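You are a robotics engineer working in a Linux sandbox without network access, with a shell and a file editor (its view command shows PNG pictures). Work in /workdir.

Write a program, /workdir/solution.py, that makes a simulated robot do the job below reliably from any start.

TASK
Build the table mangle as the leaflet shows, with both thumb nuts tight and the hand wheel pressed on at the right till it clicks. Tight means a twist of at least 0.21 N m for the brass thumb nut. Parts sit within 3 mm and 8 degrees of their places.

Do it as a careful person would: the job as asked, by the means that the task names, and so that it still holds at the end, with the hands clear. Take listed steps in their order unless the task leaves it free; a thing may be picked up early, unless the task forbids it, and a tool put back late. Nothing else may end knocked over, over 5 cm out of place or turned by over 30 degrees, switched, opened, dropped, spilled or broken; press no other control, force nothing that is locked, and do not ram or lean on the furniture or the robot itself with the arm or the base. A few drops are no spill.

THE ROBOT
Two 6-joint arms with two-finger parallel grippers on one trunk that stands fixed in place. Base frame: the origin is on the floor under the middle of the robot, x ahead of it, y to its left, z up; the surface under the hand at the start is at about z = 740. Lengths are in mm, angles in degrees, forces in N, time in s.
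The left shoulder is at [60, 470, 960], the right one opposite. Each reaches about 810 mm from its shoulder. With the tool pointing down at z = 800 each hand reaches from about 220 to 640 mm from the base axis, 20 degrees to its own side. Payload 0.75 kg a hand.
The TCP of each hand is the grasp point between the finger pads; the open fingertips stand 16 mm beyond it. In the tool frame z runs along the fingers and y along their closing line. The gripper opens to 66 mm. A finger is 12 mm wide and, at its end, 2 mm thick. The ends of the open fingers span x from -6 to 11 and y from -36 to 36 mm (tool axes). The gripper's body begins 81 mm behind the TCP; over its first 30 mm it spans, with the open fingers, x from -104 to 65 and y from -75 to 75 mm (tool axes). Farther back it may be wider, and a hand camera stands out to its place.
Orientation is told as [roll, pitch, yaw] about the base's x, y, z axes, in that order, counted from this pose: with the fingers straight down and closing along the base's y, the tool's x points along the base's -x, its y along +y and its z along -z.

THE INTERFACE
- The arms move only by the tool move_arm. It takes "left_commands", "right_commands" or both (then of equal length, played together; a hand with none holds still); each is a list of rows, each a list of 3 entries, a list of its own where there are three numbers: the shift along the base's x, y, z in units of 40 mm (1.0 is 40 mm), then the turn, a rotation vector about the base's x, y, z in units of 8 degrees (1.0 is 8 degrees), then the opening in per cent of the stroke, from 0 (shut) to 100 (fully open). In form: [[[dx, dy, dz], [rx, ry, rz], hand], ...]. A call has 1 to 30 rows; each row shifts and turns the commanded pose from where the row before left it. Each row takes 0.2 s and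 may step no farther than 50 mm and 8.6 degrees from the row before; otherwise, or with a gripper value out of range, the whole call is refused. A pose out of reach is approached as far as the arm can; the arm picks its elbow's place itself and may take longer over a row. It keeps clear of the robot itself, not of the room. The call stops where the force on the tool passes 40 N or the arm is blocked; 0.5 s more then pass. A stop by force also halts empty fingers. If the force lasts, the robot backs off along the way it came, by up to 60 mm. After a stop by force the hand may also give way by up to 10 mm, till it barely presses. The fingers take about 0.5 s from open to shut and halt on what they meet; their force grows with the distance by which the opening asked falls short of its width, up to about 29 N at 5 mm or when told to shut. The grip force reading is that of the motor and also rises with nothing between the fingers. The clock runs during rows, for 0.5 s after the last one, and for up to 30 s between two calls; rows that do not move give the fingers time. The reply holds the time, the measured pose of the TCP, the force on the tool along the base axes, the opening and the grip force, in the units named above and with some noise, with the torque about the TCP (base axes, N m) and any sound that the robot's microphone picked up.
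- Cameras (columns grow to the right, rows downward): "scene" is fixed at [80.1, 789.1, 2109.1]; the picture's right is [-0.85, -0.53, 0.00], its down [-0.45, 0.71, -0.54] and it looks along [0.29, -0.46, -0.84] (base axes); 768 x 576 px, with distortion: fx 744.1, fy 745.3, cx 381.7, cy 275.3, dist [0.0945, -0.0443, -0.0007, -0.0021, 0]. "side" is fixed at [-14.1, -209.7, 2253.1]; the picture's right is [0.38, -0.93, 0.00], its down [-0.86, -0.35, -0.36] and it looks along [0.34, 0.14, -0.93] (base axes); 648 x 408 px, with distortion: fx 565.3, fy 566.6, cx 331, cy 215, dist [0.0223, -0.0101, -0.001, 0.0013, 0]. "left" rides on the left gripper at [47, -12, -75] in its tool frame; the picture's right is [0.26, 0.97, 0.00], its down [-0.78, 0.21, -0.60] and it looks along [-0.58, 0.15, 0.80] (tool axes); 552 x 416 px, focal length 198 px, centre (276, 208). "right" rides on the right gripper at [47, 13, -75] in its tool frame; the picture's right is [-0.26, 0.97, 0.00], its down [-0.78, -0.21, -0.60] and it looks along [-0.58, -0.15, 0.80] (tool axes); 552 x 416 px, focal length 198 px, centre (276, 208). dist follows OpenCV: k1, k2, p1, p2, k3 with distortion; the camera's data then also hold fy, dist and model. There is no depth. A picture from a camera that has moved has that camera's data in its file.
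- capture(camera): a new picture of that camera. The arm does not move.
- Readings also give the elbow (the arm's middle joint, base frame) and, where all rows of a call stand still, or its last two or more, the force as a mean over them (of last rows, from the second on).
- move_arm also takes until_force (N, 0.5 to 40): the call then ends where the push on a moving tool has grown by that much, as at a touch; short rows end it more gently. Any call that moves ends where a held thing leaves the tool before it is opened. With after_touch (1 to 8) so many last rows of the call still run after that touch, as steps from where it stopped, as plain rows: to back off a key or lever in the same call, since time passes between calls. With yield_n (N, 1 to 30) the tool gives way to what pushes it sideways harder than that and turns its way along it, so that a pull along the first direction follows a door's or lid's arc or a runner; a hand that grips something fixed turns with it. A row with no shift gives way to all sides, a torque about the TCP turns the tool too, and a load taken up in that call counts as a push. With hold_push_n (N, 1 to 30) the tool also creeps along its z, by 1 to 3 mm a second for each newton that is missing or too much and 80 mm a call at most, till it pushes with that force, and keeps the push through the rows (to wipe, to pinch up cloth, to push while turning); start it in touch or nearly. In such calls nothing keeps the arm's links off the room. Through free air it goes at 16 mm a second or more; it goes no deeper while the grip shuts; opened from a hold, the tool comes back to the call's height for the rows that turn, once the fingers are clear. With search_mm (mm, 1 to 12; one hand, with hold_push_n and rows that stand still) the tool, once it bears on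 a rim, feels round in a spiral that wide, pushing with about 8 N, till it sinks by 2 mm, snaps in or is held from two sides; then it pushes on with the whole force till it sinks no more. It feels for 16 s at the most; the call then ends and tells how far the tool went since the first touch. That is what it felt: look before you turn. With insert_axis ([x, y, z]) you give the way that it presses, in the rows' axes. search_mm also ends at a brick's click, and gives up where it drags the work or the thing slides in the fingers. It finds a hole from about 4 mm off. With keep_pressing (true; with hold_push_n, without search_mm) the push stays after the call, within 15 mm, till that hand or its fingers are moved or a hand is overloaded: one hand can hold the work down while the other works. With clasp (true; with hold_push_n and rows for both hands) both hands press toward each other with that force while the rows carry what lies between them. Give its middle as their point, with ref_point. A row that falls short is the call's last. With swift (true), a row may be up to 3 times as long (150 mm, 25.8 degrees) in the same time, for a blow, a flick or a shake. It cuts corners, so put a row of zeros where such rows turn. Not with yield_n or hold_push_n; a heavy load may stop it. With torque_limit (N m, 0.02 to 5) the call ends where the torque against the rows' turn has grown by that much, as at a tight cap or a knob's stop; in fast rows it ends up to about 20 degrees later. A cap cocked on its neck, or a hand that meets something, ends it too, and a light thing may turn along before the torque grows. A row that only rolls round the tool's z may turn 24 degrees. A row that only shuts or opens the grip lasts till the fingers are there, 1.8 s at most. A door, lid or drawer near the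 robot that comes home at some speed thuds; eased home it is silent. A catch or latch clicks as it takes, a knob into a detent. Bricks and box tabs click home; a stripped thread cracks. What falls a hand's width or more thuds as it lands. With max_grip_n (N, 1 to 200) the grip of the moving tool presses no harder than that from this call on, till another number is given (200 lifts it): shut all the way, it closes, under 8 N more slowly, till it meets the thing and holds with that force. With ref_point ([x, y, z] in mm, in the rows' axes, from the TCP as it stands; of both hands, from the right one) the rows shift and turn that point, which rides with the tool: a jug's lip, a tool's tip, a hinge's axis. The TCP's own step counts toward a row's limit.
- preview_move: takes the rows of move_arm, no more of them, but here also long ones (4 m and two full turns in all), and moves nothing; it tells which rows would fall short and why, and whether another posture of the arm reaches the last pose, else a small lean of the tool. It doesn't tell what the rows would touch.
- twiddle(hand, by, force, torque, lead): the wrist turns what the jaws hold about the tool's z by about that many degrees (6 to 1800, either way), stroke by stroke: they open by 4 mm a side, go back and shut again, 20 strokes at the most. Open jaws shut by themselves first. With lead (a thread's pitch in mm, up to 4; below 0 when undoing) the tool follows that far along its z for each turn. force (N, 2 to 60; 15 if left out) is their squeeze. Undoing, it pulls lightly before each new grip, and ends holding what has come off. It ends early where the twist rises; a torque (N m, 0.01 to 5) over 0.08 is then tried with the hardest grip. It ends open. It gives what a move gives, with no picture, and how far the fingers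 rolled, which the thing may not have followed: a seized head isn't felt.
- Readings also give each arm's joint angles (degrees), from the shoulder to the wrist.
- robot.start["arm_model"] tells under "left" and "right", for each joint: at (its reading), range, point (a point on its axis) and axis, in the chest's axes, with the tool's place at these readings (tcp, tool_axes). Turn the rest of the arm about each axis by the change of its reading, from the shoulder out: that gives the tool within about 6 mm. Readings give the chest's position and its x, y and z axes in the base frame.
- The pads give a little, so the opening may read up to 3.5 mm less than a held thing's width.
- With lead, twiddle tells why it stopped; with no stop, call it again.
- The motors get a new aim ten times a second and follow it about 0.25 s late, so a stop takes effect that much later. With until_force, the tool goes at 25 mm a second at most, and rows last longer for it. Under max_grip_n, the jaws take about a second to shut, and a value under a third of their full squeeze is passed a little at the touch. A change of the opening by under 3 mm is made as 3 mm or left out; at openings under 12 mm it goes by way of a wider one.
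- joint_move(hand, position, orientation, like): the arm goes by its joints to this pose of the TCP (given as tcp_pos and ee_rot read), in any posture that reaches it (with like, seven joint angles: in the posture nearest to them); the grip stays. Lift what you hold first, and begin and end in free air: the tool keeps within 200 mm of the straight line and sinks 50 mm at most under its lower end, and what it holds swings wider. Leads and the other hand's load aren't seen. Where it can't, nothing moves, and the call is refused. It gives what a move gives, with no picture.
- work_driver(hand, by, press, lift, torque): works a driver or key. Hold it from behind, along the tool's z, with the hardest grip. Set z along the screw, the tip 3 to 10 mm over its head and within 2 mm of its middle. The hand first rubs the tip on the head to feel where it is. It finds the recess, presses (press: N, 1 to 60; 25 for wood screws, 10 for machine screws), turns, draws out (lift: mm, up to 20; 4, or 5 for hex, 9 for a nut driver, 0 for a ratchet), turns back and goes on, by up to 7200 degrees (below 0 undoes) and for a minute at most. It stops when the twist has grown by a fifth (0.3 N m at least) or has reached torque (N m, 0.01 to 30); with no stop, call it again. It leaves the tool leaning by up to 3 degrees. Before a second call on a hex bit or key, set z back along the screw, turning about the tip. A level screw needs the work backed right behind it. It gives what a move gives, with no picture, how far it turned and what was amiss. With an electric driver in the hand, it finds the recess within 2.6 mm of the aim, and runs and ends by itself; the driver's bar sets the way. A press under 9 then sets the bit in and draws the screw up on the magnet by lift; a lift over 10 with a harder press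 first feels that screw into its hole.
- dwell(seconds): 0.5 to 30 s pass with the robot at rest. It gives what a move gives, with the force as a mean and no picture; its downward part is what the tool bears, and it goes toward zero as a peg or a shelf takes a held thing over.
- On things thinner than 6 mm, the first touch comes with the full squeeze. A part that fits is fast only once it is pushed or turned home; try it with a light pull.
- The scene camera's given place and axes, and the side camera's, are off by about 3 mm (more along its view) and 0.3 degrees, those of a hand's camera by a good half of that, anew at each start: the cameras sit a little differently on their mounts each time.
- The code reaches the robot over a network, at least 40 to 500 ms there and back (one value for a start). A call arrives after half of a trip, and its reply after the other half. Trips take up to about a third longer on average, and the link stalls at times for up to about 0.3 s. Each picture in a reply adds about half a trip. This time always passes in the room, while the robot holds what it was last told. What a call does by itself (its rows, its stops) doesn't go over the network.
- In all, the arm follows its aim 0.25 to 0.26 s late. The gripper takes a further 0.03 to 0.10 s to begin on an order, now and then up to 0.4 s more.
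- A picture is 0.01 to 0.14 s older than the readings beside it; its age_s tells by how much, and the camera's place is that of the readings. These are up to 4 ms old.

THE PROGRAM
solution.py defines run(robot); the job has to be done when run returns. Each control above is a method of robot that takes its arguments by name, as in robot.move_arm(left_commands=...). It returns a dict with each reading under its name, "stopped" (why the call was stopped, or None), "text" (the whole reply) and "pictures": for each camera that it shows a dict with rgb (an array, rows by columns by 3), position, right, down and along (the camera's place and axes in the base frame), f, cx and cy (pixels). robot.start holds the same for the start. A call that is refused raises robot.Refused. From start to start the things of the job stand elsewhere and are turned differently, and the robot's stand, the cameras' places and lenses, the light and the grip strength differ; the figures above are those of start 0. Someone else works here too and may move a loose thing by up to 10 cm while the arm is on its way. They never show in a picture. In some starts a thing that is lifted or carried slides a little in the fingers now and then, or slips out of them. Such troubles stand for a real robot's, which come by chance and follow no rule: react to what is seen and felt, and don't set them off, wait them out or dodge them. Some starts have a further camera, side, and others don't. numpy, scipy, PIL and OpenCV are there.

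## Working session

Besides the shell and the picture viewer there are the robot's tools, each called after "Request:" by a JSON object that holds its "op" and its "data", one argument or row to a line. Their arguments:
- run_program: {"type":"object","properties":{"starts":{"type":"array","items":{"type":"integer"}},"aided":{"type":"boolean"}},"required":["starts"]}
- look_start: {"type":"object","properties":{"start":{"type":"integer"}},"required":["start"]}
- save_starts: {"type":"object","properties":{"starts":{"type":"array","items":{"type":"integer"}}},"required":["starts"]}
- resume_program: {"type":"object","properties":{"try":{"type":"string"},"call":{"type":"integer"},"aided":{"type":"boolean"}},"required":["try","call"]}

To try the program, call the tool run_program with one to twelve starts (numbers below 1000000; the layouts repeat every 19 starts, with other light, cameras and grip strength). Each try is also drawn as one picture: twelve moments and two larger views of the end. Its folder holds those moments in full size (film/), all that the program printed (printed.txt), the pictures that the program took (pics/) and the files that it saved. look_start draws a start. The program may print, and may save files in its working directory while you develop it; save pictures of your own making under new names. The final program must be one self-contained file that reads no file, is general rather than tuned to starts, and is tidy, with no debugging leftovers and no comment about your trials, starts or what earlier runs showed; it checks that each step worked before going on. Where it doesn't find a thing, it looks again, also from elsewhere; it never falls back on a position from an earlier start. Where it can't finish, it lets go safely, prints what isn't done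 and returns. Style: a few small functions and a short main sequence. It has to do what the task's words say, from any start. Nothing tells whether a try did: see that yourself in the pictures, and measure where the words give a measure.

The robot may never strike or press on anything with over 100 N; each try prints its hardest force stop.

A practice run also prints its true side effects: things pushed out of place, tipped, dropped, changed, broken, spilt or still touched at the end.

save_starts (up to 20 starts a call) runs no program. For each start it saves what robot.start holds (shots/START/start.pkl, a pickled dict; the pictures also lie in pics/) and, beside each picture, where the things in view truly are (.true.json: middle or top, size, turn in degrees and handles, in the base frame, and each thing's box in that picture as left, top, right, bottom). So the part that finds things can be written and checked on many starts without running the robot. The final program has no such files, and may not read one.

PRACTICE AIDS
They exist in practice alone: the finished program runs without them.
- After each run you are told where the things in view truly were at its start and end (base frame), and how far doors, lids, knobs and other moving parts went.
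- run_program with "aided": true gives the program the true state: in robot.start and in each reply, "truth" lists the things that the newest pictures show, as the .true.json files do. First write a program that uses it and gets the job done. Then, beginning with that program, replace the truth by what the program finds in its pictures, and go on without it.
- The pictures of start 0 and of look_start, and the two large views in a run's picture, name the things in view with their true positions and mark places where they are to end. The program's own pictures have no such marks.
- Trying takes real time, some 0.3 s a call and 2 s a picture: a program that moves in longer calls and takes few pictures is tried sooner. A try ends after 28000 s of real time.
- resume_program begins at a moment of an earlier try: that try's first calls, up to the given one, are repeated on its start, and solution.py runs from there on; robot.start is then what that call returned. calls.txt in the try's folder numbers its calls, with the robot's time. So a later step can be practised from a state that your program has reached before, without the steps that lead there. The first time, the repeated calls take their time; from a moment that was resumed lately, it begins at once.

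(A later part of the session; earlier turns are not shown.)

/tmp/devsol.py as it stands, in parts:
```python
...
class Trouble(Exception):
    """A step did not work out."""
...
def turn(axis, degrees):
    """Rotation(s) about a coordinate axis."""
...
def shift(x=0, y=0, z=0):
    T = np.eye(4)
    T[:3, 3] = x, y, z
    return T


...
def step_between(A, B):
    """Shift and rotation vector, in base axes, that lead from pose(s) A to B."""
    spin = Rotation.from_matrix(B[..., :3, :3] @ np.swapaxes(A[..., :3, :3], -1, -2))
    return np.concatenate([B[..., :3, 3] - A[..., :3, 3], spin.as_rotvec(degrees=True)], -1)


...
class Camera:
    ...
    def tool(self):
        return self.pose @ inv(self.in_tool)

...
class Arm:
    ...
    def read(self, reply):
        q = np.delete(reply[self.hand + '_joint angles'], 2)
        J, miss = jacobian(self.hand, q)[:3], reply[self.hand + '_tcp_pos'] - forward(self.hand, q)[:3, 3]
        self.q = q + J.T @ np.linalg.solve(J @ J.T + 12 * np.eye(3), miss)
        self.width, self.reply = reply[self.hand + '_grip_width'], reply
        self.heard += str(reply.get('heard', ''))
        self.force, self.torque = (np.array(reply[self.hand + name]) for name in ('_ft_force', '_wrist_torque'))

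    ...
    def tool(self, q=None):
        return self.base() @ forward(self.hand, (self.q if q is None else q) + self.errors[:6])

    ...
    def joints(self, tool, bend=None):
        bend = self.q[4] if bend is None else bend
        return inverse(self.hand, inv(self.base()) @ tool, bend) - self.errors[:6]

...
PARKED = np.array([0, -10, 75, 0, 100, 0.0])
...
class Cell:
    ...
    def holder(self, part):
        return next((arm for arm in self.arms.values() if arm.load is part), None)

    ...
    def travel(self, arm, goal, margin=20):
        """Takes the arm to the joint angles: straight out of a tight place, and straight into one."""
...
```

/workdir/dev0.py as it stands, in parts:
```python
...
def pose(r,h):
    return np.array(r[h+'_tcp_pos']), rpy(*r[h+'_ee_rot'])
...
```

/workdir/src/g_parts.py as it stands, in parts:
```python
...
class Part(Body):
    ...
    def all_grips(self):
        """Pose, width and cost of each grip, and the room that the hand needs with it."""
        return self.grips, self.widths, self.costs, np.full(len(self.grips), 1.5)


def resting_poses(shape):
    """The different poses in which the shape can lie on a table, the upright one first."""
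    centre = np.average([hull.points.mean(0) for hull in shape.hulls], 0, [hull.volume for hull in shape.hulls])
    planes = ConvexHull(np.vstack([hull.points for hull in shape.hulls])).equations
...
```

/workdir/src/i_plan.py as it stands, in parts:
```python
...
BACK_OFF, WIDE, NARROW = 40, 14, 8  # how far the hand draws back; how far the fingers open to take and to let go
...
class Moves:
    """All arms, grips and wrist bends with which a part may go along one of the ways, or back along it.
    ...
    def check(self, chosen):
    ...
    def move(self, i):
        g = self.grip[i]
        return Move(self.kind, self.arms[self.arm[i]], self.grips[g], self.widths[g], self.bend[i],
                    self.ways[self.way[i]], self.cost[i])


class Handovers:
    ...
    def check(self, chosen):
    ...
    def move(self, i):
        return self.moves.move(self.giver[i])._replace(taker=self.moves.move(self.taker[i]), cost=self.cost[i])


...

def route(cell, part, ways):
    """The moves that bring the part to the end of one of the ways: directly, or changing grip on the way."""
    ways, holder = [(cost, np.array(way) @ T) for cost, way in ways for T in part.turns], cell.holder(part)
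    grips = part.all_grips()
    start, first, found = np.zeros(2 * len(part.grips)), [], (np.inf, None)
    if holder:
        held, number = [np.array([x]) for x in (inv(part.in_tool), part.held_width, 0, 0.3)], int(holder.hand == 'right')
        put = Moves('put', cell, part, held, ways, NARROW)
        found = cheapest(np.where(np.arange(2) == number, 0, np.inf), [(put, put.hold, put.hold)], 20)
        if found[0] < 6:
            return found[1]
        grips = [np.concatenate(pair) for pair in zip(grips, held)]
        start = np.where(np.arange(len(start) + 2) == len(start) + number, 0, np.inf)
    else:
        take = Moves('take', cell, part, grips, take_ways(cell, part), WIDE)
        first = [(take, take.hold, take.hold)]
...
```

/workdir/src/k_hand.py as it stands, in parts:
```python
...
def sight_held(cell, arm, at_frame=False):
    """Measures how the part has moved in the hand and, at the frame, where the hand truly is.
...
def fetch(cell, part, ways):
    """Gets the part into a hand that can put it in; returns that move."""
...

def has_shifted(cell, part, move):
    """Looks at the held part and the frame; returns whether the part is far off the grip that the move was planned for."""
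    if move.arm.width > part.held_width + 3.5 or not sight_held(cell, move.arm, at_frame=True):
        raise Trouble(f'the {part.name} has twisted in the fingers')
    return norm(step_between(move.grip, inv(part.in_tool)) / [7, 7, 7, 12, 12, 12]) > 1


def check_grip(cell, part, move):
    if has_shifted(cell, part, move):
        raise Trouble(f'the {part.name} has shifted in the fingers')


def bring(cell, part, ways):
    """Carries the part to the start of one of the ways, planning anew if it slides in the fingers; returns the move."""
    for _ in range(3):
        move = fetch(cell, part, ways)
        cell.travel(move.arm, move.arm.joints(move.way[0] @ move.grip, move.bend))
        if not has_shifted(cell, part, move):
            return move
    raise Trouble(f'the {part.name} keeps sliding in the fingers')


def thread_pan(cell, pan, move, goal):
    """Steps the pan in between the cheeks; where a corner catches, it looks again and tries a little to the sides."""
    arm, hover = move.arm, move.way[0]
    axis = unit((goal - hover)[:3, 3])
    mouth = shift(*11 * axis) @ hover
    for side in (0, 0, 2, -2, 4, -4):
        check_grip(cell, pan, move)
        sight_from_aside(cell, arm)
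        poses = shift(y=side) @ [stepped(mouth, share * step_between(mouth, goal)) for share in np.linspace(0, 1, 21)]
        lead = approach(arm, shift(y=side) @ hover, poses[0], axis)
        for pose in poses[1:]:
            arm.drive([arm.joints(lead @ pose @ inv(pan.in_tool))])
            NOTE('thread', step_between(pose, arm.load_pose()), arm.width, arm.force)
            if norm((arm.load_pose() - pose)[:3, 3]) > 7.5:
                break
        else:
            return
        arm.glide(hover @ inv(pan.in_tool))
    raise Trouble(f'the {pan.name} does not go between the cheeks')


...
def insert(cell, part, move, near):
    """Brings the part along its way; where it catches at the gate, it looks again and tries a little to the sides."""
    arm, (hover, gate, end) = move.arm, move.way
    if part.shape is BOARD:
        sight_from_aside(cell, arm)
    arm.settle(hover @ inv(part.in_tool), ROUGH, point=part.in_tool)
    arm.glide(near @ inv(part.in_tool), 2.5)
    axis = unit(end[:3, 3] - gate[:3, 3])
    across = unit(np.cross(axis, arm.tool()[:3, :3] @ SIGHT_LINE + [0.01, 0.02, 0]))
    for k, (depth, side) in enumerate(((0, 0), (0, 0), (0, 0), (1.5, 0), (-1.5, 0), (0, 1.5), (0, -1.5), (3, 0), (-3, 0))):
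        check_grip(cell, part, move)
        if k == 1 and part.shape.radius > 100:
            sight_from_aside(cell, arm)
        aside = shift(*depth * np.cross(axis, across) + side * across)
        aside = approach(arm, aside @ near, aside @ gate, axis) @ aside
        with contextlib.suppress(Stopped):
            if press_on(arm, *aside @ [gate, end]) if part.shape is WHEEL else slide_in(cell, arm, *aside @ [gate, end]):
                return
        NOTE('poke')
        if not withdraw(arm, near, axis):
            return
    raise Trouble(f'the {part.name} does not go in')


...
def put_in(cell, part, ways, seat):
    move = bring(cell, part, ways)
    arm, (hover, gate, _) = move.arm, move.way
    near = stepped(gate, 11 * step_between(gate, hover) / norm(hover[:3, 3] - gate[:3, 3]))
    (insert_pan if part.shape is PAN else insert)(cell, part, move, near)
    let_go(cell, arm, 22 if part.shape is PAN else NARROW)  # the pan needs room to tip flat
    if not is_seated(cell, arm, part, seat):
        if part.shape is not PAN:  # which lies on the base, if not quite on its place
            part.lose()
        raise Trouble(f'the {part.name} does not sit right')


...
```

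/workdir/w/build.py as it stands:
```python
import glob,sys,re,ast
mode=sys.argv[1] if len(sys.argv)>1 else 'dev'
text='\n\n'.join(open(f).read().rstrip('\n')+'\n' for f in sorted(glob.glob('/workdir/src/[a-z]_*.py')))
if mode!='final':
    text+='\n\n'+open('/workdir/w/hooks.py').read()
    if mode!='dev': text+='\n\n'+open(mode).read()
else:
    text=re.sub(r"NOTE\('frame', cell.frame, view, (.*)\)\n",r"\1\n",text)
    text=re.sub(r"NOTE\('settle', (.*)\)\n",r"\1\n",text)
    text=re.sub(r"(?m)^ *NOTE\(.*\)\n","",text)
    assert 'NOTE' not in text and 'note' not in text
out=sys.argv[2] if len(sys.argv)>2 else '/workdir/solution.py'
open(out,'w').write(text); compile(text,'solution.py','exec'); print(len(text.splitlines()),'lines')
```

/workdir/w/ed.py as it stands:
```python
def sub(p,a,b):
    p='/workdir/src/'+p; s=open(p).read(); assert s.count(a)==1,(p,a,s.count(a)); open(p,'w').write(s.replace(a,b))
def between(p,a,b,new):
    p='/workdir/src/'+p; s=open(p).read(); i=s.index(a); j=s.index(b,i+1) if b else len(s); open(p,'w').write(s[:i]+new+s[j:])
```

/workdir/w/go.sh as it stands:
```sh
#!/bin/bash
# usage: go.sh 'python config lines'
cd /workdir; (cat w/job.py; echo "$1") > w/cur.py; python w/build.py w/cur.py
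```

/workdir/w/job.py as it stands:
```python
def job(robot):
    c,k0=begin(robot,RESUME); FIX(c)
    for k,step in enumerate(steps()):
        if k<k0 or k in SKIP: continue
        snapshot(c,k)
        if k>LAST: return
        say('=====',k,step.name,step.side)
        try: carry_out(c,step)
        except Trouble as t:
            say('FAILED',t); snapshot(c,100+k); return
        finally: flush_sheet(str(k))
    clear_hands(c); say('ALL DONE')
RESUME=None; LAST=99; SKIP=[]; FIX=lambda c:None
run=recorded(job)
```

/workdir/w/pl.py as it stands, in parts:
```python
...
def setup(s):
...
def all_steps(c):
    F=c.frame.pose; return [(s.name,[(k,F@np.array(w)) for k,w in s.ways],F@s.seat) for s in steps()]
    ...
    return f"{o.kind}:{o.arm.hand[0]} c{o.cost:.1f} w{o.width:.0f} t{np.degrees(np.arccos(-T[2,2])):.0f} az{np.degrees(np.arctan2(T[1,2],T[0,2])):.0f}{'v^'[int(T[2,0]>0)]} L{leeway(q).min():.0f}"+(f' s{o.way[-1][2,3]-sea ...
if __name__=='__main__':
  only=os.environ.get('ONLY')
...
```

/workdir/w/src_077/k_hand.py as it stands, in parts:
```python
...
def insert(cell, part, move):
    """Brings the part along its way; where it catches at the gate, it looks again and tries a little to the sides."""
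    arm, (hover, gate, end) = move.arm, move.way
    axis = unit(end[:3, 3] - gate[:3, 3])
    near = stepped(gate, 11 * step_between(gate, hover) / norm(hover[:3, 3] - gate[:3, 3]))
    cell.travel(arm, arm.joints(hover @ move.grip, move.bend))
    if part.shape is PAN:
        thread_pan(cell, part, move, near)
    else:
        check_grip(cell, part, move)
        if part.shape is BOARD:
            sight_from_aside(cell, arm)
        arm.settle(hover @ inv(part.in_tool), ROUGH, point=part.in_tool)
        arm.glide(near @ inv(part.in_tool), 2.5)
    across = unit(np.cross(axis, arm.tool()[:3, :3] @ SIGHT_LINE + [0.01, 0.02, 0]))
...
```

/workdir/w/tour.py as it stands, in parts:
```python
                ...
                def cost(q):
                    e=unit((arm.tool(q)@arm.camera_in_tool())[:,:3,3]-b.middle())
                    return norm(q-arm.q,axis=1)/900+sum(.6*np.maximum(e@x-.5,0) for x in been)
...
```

Request:
{"op": "resume_program", "data": {
  "try": "077_start179",
  "call": 616,
  "aided": true
}}

```text
start 179: the program ran to its end; ended at 833 s after 83 calls; force stops 0; side effects: none; picture: runs/083_start179/film.png
truly, at the start (base frame, mm): drip pan middle [433.0, -221.0, 752.0], turned -102.0 degrees; wooden bearing middle [464.0, 304.0, 753.0], turned -99.0 degrees; pressure block middle [474.0, 86.0, 754.0], turned -73.0 degrees; rubber buffer middle [360.0, -33.0, 752.0], turned -60.0 degrees; wooden bearing middle [410.0, 84.0, 753.0], turned -70.0 degrees; pressure block middle [448.0, -4.0, 754.0], turned -101.0 degrees; rubber buffer middle [549.0, -61.0, 752.0], turned -103.0 degrees; grey roller middle [672.0, 455.0, 768.0], turned -163.0 degrees; cream roller middle [587.0, 444.0, 768.0], turned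 17.0 degrees; top bar middle [481.0, 458.0, 753.0], turned -94.0 degrees; feed board middle [389.0, 467.0, 746.0], turned -88.0 degrees; brass thumb nut middle [606.0, -125.0, 748.0], turned -55.0 degrees; brass thumb nut middle [510.0, -163.0, 748.0], turned -86.0 degrees; hand wheel middle [620.0, -290.0, 757.0], turned -113.0 degrees
truly, at the end (base frame, mm): drip pan middle [590.0, 99.0, 764.0], turned 91.0 degrees; wooden bearing middle [590.0, 5.0, 803.0], turned -90.0 degrees; pressure block middle [590.0, 5.0, 876.0], turned -90.0 degrees; rubber buffer middle [591.0, 5.0, 894.0], turned -120.0 degrees; grey roller middle [589.0, 86.0, 810.0], turned 0.0 degrees; cream roller middle [591.0, 101.0, 850.0], turned 0.0 degrees; top bar middle [591.0, 100.0, 920.0], turned 90.0 degrees; feed board middle [389.0, 467.0, 746.0], turned -88.0 degrees; brass thumb nut middle [606.0, -125.0, 748.0], turned -55.0 degrees; brass thumb nut middle [510.0, -163.0, 748.0], turned -86.0 degrees; hand wheel middle [620.0, -290.0, 757.0], turned -113.0 degrees; roller rest middle [626.0, 456.0, 748.0], turned -73.0 degrees; mangle leaflet middle [861.0, -112.0, 873.0], turned -84.0 degrees
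```

```bash
cd /workdir && grep -v '^ *$' runs/083_start179/printed.txt | cut -c1-200 | grep -v 'drive left 1 ' | head -70
```

```text
[104 736s] held top bar left 0.70 110 [-0.3 -0.3 -0.  -0.5 -0.8  0.5] sd [0.2 0.1 0.2 0.2 0.1 0.2]
[104 736s] q [ 23.5  55.3  27.1  39.2  80.1 -64.6] strain 11.397669402913403 [584.2  97.4 936.6  -0.4   0.1  -0.7] 15.5
[104 736s] == SNAP 9
[104 736s] ===== 9 top bar 0
[104 736s] put:l c4.1 w17 t41 az-85v L20 z169
[104 736s] drive left 2 [ 23.4  53.1  27.5  39.1  81.5 -63.7] strain [11.3 11.3] [ 579.8  108.3  990.7 -178.9   41.6   90. ]
[106 739s]    -> [ 23.4  54.5  28.   39.   81.6 -63.9] [ 579.   108.5  972.7 -176.9   40.7   91.1] [ 5.5 -2.8 -4.8]
[106 739s] drive left 4 [ 23.4  47.1  29.3  39.1  81.5 -63.7] strain [11.2 11.1 11.  10.9] [ 571.7  111.9 1044.4  175.8   43.2   86.4]
[107 742s] EVENT None stopped in row 10 (left hand): the arm was blocked; the commanded pose is now the measured one
[107 742s]    -> [ 23.2  54.4  29.7  39.7  80.8 -64.2] [ 578.6  108.9  966.3 -175.6   41.1   92.3] [-4.9  1.7 -1.2]
the left arm was stopped in row 10 (left hand): the arm was blocked; the commanded pose is now the measured one
[108 742s] put:l c1.5 w17 t41 az-111v L31 z0
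[108 742s] drive left 3 [ 22.9  54.8  23.1  39.4  85.9 -60.6] strain [11.3 11.3 11.3] [ 576.2  113.8  995.9 -175.6   41.1   92.3]
[110 745s]    -> [ 22.9  54.   25.   39.5  85.1 -61.4] [ 575.3  114.   994.4 -175.6   41.1   92.1] [-4.5  1.6 -4.3]
[110 745s] drive left 7 [ 21.4  39.8  28.9  39.8  86.4 -59.7] strain [11.1 11.  10.9 10.7 10.6 10.4 10.2] [ 553.2  138.3 1119.   174.3   44.6   87. ]
[111 748s]    -> [ 21.4  39.3  29.6  39.9  86.4 -59.7] [ 551.3  139.2 1120.6  174.5   44.7   87.2] [ 6.5 -1.1 -0.7]
[111 748s] drive left 14 [ 22.9  28.9  70.   47.1  69.8 -90.8] strain [10.2 10.1 10.1 10.1 10.  10.   9.9  9.9  9.8  9.7  9.6  9.5  9.5  9.4] [ 500.   133.4 1007.8  170.7   45.2   71.6]
[112 752s]    -> [ 22.7  28.9  70.1  47.   69.8 -91. ] [ 500.5  134.9 1006.9  170.7   45.1   71.6] [ 4.8 -1.1 -2.6]
[112 752s] drive left 14 [  24.3   17.9  111.2   54.3   53.2 -121.9] strain [9.2 9.1 9.  8.9 8.7 8.6 8.4 8.3 8.1 7.9 7.8 7.6 7.4 7.2] [379.2 180.5 889.  168.7  40.8  61. ]
[113 755s]    -> [  24.1   18.2  110.9   54.2   53.5 -122.1] [379.8 181.4 888.3 168.8  40.9  60.8] [ 3.3 -0.8 -4. ]
[115 756s] held top bar left 0.62 84 [-0.1  0.1  0.  -0.1 -0.3  0.1] sd [0.1 0.1 0.1 0.1 0.1 0.1]
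[115 756s] drive left 3 [  22.7   36.2  105.1   55.8   51.8 -124.8] strain [8.1 8.1 8.2] [ 392.3  187.5  781.3 -178.8   40.9   70.5]
[116 758s]    -> [  22.6   36.4  105.    55.9   52.1 -125.3] [ 391.9  188.2  780.4 -178.8   41.1   70.2] [-2.   1.  -1.4]
[116 758s] drive left 3 [  22.7   37.7  104.9   56.6   51.1 -126.1] strain [8.2 8.2 8.2] [ 392.3  187.5  771.3 -178.8   40.9   70.5]
[117 759s]    -> [  22.6   37.3  104.9   56.8   51.3 -126.7] [ 393.2  187.1  774.4 -179.6   41.2   69.6] [-2.4  2.6  2.5]
[117 759s] lay [ 0.9 -0.4 -0.9 -0.4 -0.5 -0.3]
[118 759s]    -> [  22.6   37.3  104.9   56.8   51.3 -126.7] [ 393.2  187.1  774.4 -179.6   41.2   69.6] [-2.8  1.9  1.5]
[119 761s] drive left 6 [  19.    32.9  105.3   52.7   55.6 -124.5] strain [6.6 6.5 6.5 6.5 6.4 6.4] [ 402.6  211.7  804.5 -179.6   41.2   69.6]
[120 762s]    -> [  19.1   33.   105.5   52.8   55.5 -124.4] [ 400.7  211.5  803.3 -179.1   41.2   70. ] [ 1.2 -0.7 -2. ]
[123 766s] search top bar [1.01, 0.76] 0.87 [389.8 180.4 739.5   0.    0.  159.4]
[129 771s] search top bar [0.95] 0.72 [389.8 179.9 739.8  -0.1   0.1 -20.6]
[129 771s] search top bar [0.54, 0.46, 0.44, 0.42] 0.29 [389.6 184.9 767.6 102.2  89.9 -98.2]
[129 771s] search top bar [0.61, 0.6, 0.44, 0.43] 0.34 [ 383.   181.2  767.4 -179.9   40.7  159.4]
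[129 771s] search top bar [0.65, 0.64, 0.35, 0.35] 0.43 [ 392.4  186.2  763.8 -179.8   -0.   159.2]
[129 771s] flat top bar left 0.72 515 [-10.1  -6.2  -0.4  -0.1   0.1  -0.9] sd [0.2 0.2 0.4 0.2 0.4 0.1]
[129 771s] propped top bar left 0.73 528 [-0.   0.   0.   0.  -0.1 -0. ] sd [0.2 0.2 0.4 0.2 0.8 0.1]
[129 771s] merits [294, -42, -17, -31] 304 702 [389.8 179.9 752.6] [390.  179.9 752.6]
[129 771s] take:l c0.8 w16 t54 az-111v L25 z0
[131 785s] drive left 2 [  12.1   40.2  103.8   62.1   64.8 -138.1] strain [6.6 6.6] [ 408.8  230.2  790.2 -179.8   54.1   69.6]
[132 786s]    -> [  12.2   40.3  103.4   62.    65.1 -137.9] [ 409.2  229.4  790.5 -179.7   54.3   69.4] [-2.  -0.3  0.7]
[133 786s] loose top bar left 0.59 148 [ 0.4 -0.5 -1.   0.1 -0.2 -0.1] sd [0.2 0.3 0.2 0.2 0.3 0.1]
[133 786s] settle [-0.1  0.3 -1.2  0.2 -0.3  0.1]
[133 786s] drive left 5 [  16.2   43.2  103.6   66.1   61.3 -139.9] strain [6.6 6.7 6.7 6.7 6.7] [398.8 202.4 768.2 179.9  53.9  69.2]
[134 788s]    -> [  16.2   43.2  103.4   66.2   61.3 -140. ] [400.2 201.7 768.8 179.4  54.   68.8] [ 0.2 -0.1  0.7]
[134 788s] glide [-1.3  0.7 -0.6  0.1  0.2  0. ]
[135 788s] loose top bar left 0.60 107 [ 0.4 -0.3  0.3 -0.   0.   0.2] sd [0.2 0.5 0.1 0.1 0.2 0.1]
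[136 789s]    -> [  16.6   43.4  103.7   66.5   60.9 -140.2] [397.8 199.9 766.5 179.6  53.8  68.9] [0.6 0.6 1.1]
[136 789s] settle [ 0.2 -0.7 -0.3 -0.   0.2  0.3]
[137 790s] width 15.5 16.0 33.0 [ 0.2 -0.7 -0.  -0.1  0.2  0.2]
[138 790s] held top bar left 0.68 96 [ 0.1  0.1  0.2  0.5  0.  -0.4] sd [0.1 0.1 0.2 0.2 0.1 0.2]
[138 790s] drive left 4 [  16.6   38.8  104.8   65.    62.3 -136.6] strain [8.2 8.2 8.2 8.1] [397.8 199.8 796.2 179.7  53.8  69.1]
[139 791s]    -> [  16.6   38.7  105.3   65.3   62.2 -137.2] [396.4 199.9 796.2 179.3  54.   68.7] [ 2.6 -1.4 -5.6]
[140 791s] held top bar left 0.78 90 [-0.  -0.   0.   0.1 -0.  -0. ] sd [0.1 0.1 0.1 0.1 0.1 0.1]
[140 791s] put:l c3.2 w16 t54 az-90v L20 z167
[150 806s]    -> [  19.2   46.3   49.7 -125.7  -71.6   98.3] [585.1 123.6 973.6 178.6  53.7  88.6] [ 1.2  0.7 -2.1]
[151 806s] held top bar left 0.68 79 [ 0.  -0.   0.   0.1  0.   0. ] sd [0.1 0.1 0.1 0.1 0.1 0.1]
[151 806s] frame  left 0.00 0 [0. 0. 0. 0. 0. 0.] sd [0.8 0.8 0.8 0.2 0.2 0.2]
[151 806s] drive left 2 [  19.3   46.2   50.5 -125.2  -71.1   97.9] strain [10.8 10.8] [583.9 122.3 971.  178.9  53.9  88.9]
[152 808s]    -> [  19.2   46.3   49.8 -125.6  -71.5   98.3] [584.9 123.3 973.7 178.7  53.8  88.7] [ 3.5 -1.2 -2.9]
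[153 808s] held top bar left 0.70 81 [ 0. -0.  0. -0.  0.  0.] sd [0.1 0.1 0.1 0.1 0.1 0.1]
[153 808s] frame  left 0.00 0 [0. 0. 0. 0. 0. 0.] sd [0.8 0.8 0.8 0.2 0.2 0.2]
[154 809s]    -> [  19.2   46.3   50.1 -125.4  -71.3   97.7] [584.9 123.1 972.1 178.3  53.9  88.2] [ 3.6 -0.3 -2.4]
[155 810s]    -> [  19.3   46.9   50.4 -125.3  -71.    97.3] [585.1 122.8 963.9 179.   53.7  88.8] [-0.6  1.  -3. ]
[156 811s]    -> [  19.3   46.9   51.  -125.2  -70.7   96.8] [584.4 122.8 961.3 178.9  53.6  88.6] [ 6.3 -1.9 -3.5]
[157 811s]    -> [  19.3   46.7   51.4 -125.1  -70.5   96.4] [583.8 123.1 960.4 178.7  53.6  88.4] [ 6.4 -2.4 -3.4]
[157 811s] approach [-0.2  1.   0.2  0.3 -0.2 -0.3] [0. 0. 0.]
[157 811s] drive left 2 [  19.4   46.4   50.2 -125.2  -71.1   98. ] strain [10.9 10.9] [584.1 121.6 970.9 179.   54.   88.9]
[158 812s]    -> [  19.3   46.2   50.5 -125.5  -71.1   97.8] [584.  123.  970.4 178.7  53.7  88.7] [ 2.9 -2.5 -5. ]
[159 813s]    -> [  19.3   46.8   50.5 -125.5  -71.1   97.7] [584.  122.6 964.6 179.4  53.5  89.2] [-1.5  0.6 -4. ]
[160 814s]    -> [  19.3   46.7   51.  -125.2  -70.4   97.2] [584.9 122.3 963.5 178.9  53.7  89. ] [ 5.7 -2.2 -3.3]
```

```bash
cd /workdir && python - <<'E'
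exec(open('/workdir/w/ed.py').read())
between('k_hand.py','def has_shifted(cell, part, move):','def thread_pan(','''def check_grip(cell, part, move):
    """Looks at the held part and the frame; the part may have slid a little, as long as the move can still be made."""
    found = move.arm.width < part.held_width + 3.5 and sight_held(cell, move.arm, at_frame=True)
    slip = norm(step_between(move.grip, inv(part.in_tool)) / [7, 7, 7, 12, 12, 12])
    if not found or slip > 2 or slip > 1 and not still_works(cell, part, move):
        raise Trouble(f'the {part.name} has shifted in the fingers')


''')
sub('k_hand.py','''    arm, (hover, gate, end) = move.arm, move.way
''','''    arm, (hover, gate, end) = move.arm, move.way
    check_grip(cell, part, move)
''')
sub('k_hand.py','''    move = bring(cell, part, ways)
''','''    move = fetch(cell, part, ways)
''')
sub('k_hand.py','''    (insert_pan''','''    cell.travel(arm, arm.joints(hover @ move.grip, move.bend))
    (insert_pan''')
sub('g_parts.py','''        return self.grips, self.widths, self.costs, np.full(len(self.grips), 1.5)
''','''        return self.grips, self.widths, self.costs, np.full(len(self.grips), 1.5)

    def held_grip(self):
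        """The same, of just the grip that a hand has on it."""
        return [np.array([x]) for x in (inv(self.in_tool), self.held_width, 0, 0.3)]
''')
sub('i_plan.py','''        held, number = [np.array([x]) for x in (inv(part.in_tool), part.held_width, 0, 0.3)], int(holder.hand == 'right')
''','''        held, number = part.held_grip(), int(holder.hand == 'right')
''')
sub('i_plan.py','''def route(cell, part, ways):''','''def still_works(cell, part, move):
    """Whether the move can be made with the grip that the hand now has on the part."""
    moves = Moves('put', cell, part, part.held_grip(), [(0, move.way)], NARROW)
    same = np.flatnonzero((moves.arm == moves.arms.index(move.arm)) & (moves.bend == move.bend))
    moves.check(same)
    return np.isfinite(moves.cost[same]).any()


def route(cell, part, ways):''')
E
diff <(sed -n '/^def put_in/,/^def mount/p' src/k_hand.py) /dev/null | head -20
cat > /tmp/t6.py <<'E'
import sys
src=open('/workdir/w/pl.py').read(); exec(src[:src.index("if __name__")])
c=setup(8)
for name,ways,seat in all_steps(c):
    p=min([p for p in c.parts if p.name==name and not p.seated],key=lambda p:p.pose[1,3])
    if name not in('drip pan','grey roller'):
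        m=route(c,p,ways)[-1]; m.arm.load=p; p.held_width=m.width; m.arm.q=m.arm.joints(m.way[0]@m.grip,m.bend); res=[]
        for T in (shift(z=-8),shift(z=-12),turn(Y,15),turn(Y,-15),turn(X,15),shift(x=400)):
            p.in_tool=inv(m.arm.tool())@m.way[0]@(T if abs(m.way[0][2,2]-1)<0.1 else inv(m.way[0])@shift(*m.way[0][:3,3])@T@shift(*-m.way[0][:3,3])@m.way[0]); t=time.time(); res.append(bool(still_works(c,p,m)))
        print(name,res,round(time.time()-t,2)); m.arm.load=None; m.arm.q=PARKED.copy()
    p.pose=seat; p.seated=True
E
head -12 w/P.py | cut -c1-200; python w/build.py dev; python /tmp/t6.py 2>&1 | tail -14
```

```text
1,14d0
< def put_in(cell, part, ways, seat):
<     move = fetch(cell, part, ways)
<     arm, (hover, gate, _) = move.arm, move.way
<     near = stepped(gate, 11 * step_between(gate, hover) / norm(hover[:3, 3] - gate[:3, 3]))
<     cell.travel(arm, arm.joints(hover @ move.grip, move.bend))
<     (insert_pan if part.shape is PAN else insert)(cell, part, move, near)
<     let_go(cell, arm, 22 if part.shape is PAN else NARROW)  # the pan needs room to tip flat
<     if not is_seated(cell, arm, part, seat):
<         if part.shape is not PAN:  # which lies on the base, if not quite on its place
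<             part.lose()
<         raise Trouble(f'the {part.name} does not sit right')
< 
< 
< def mount(cell, part, ways, seat):
"dev helpers on top of the production modules"
import glob,pickle,json,time,sys,os,types
for f in sorted(glob.glob('/workdir/src/[a-z]_*.py')): exec(compile(open(f).read(),f,'exec'))
np.set_printoptions(precision=2,suppress=True,linewidth=200)
def load(p): return pickle.load(open(p,'rb'))
CAL2={'left':np.array([.44,.11,-.03,.39,-1.43,1.1,-.4,-.68,2.12,0,0,0]),'right':np.array([.13,.46,-.39,-1.88,1.25,3.38,-.1,.83,-2.99,-.1,.19,.16])}
def mkview(pic,r,h,err=None):
    arm=Arm(types.SimpleNamespace(start={**r,'pictures':{h:pic}}),h)
    if err is not None: arm.errors=err
    return View(arm,pic)
def old(k,run='005'):
    o=load(f'/workdir/runs/{run}_start2/{k}.pkl'); return mkview(o['pic'],o['r'],o['hand'],CAL2[o['hand']])
2390 lines
make 3.4653372764587402 [('grey roller', 676), ('cream roller', 752), ('top bar', 312), ('hand wheel', 986), ('drip pan', 1516), ('feed board', 1099), ('bearing', 960), ('pressure block', 720), ('buffer', 1080), ('thumb nut', 480)]
bearing [True, True, True, False, False, False] 0.04
bearing [True, True, True, False, False, False] 0.05
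cream roller [True, True, False, True, False, False] 0.05
pressure block [True, True, True, False, False, True] 0.05
pressure block [True, True, True, True, False, True] 0.05
buffer [True, True, True, False, False, True] 0.05
buffer [True, True, True, True, False, True] 0.05
top bar [True, True, False, True, True, False] 0.05
thumb nut [True, True, True, False, True, True] 0.05
thumb nut [True, True, True, True, True, True] 0.05
feed board [True, True, False, True, True, False] 0.05
hand wheel [True, False, True, True, True, False] 0.05
```

```bash
cd /workdir && w/go.sh ""
```

```text
2407 lines
```

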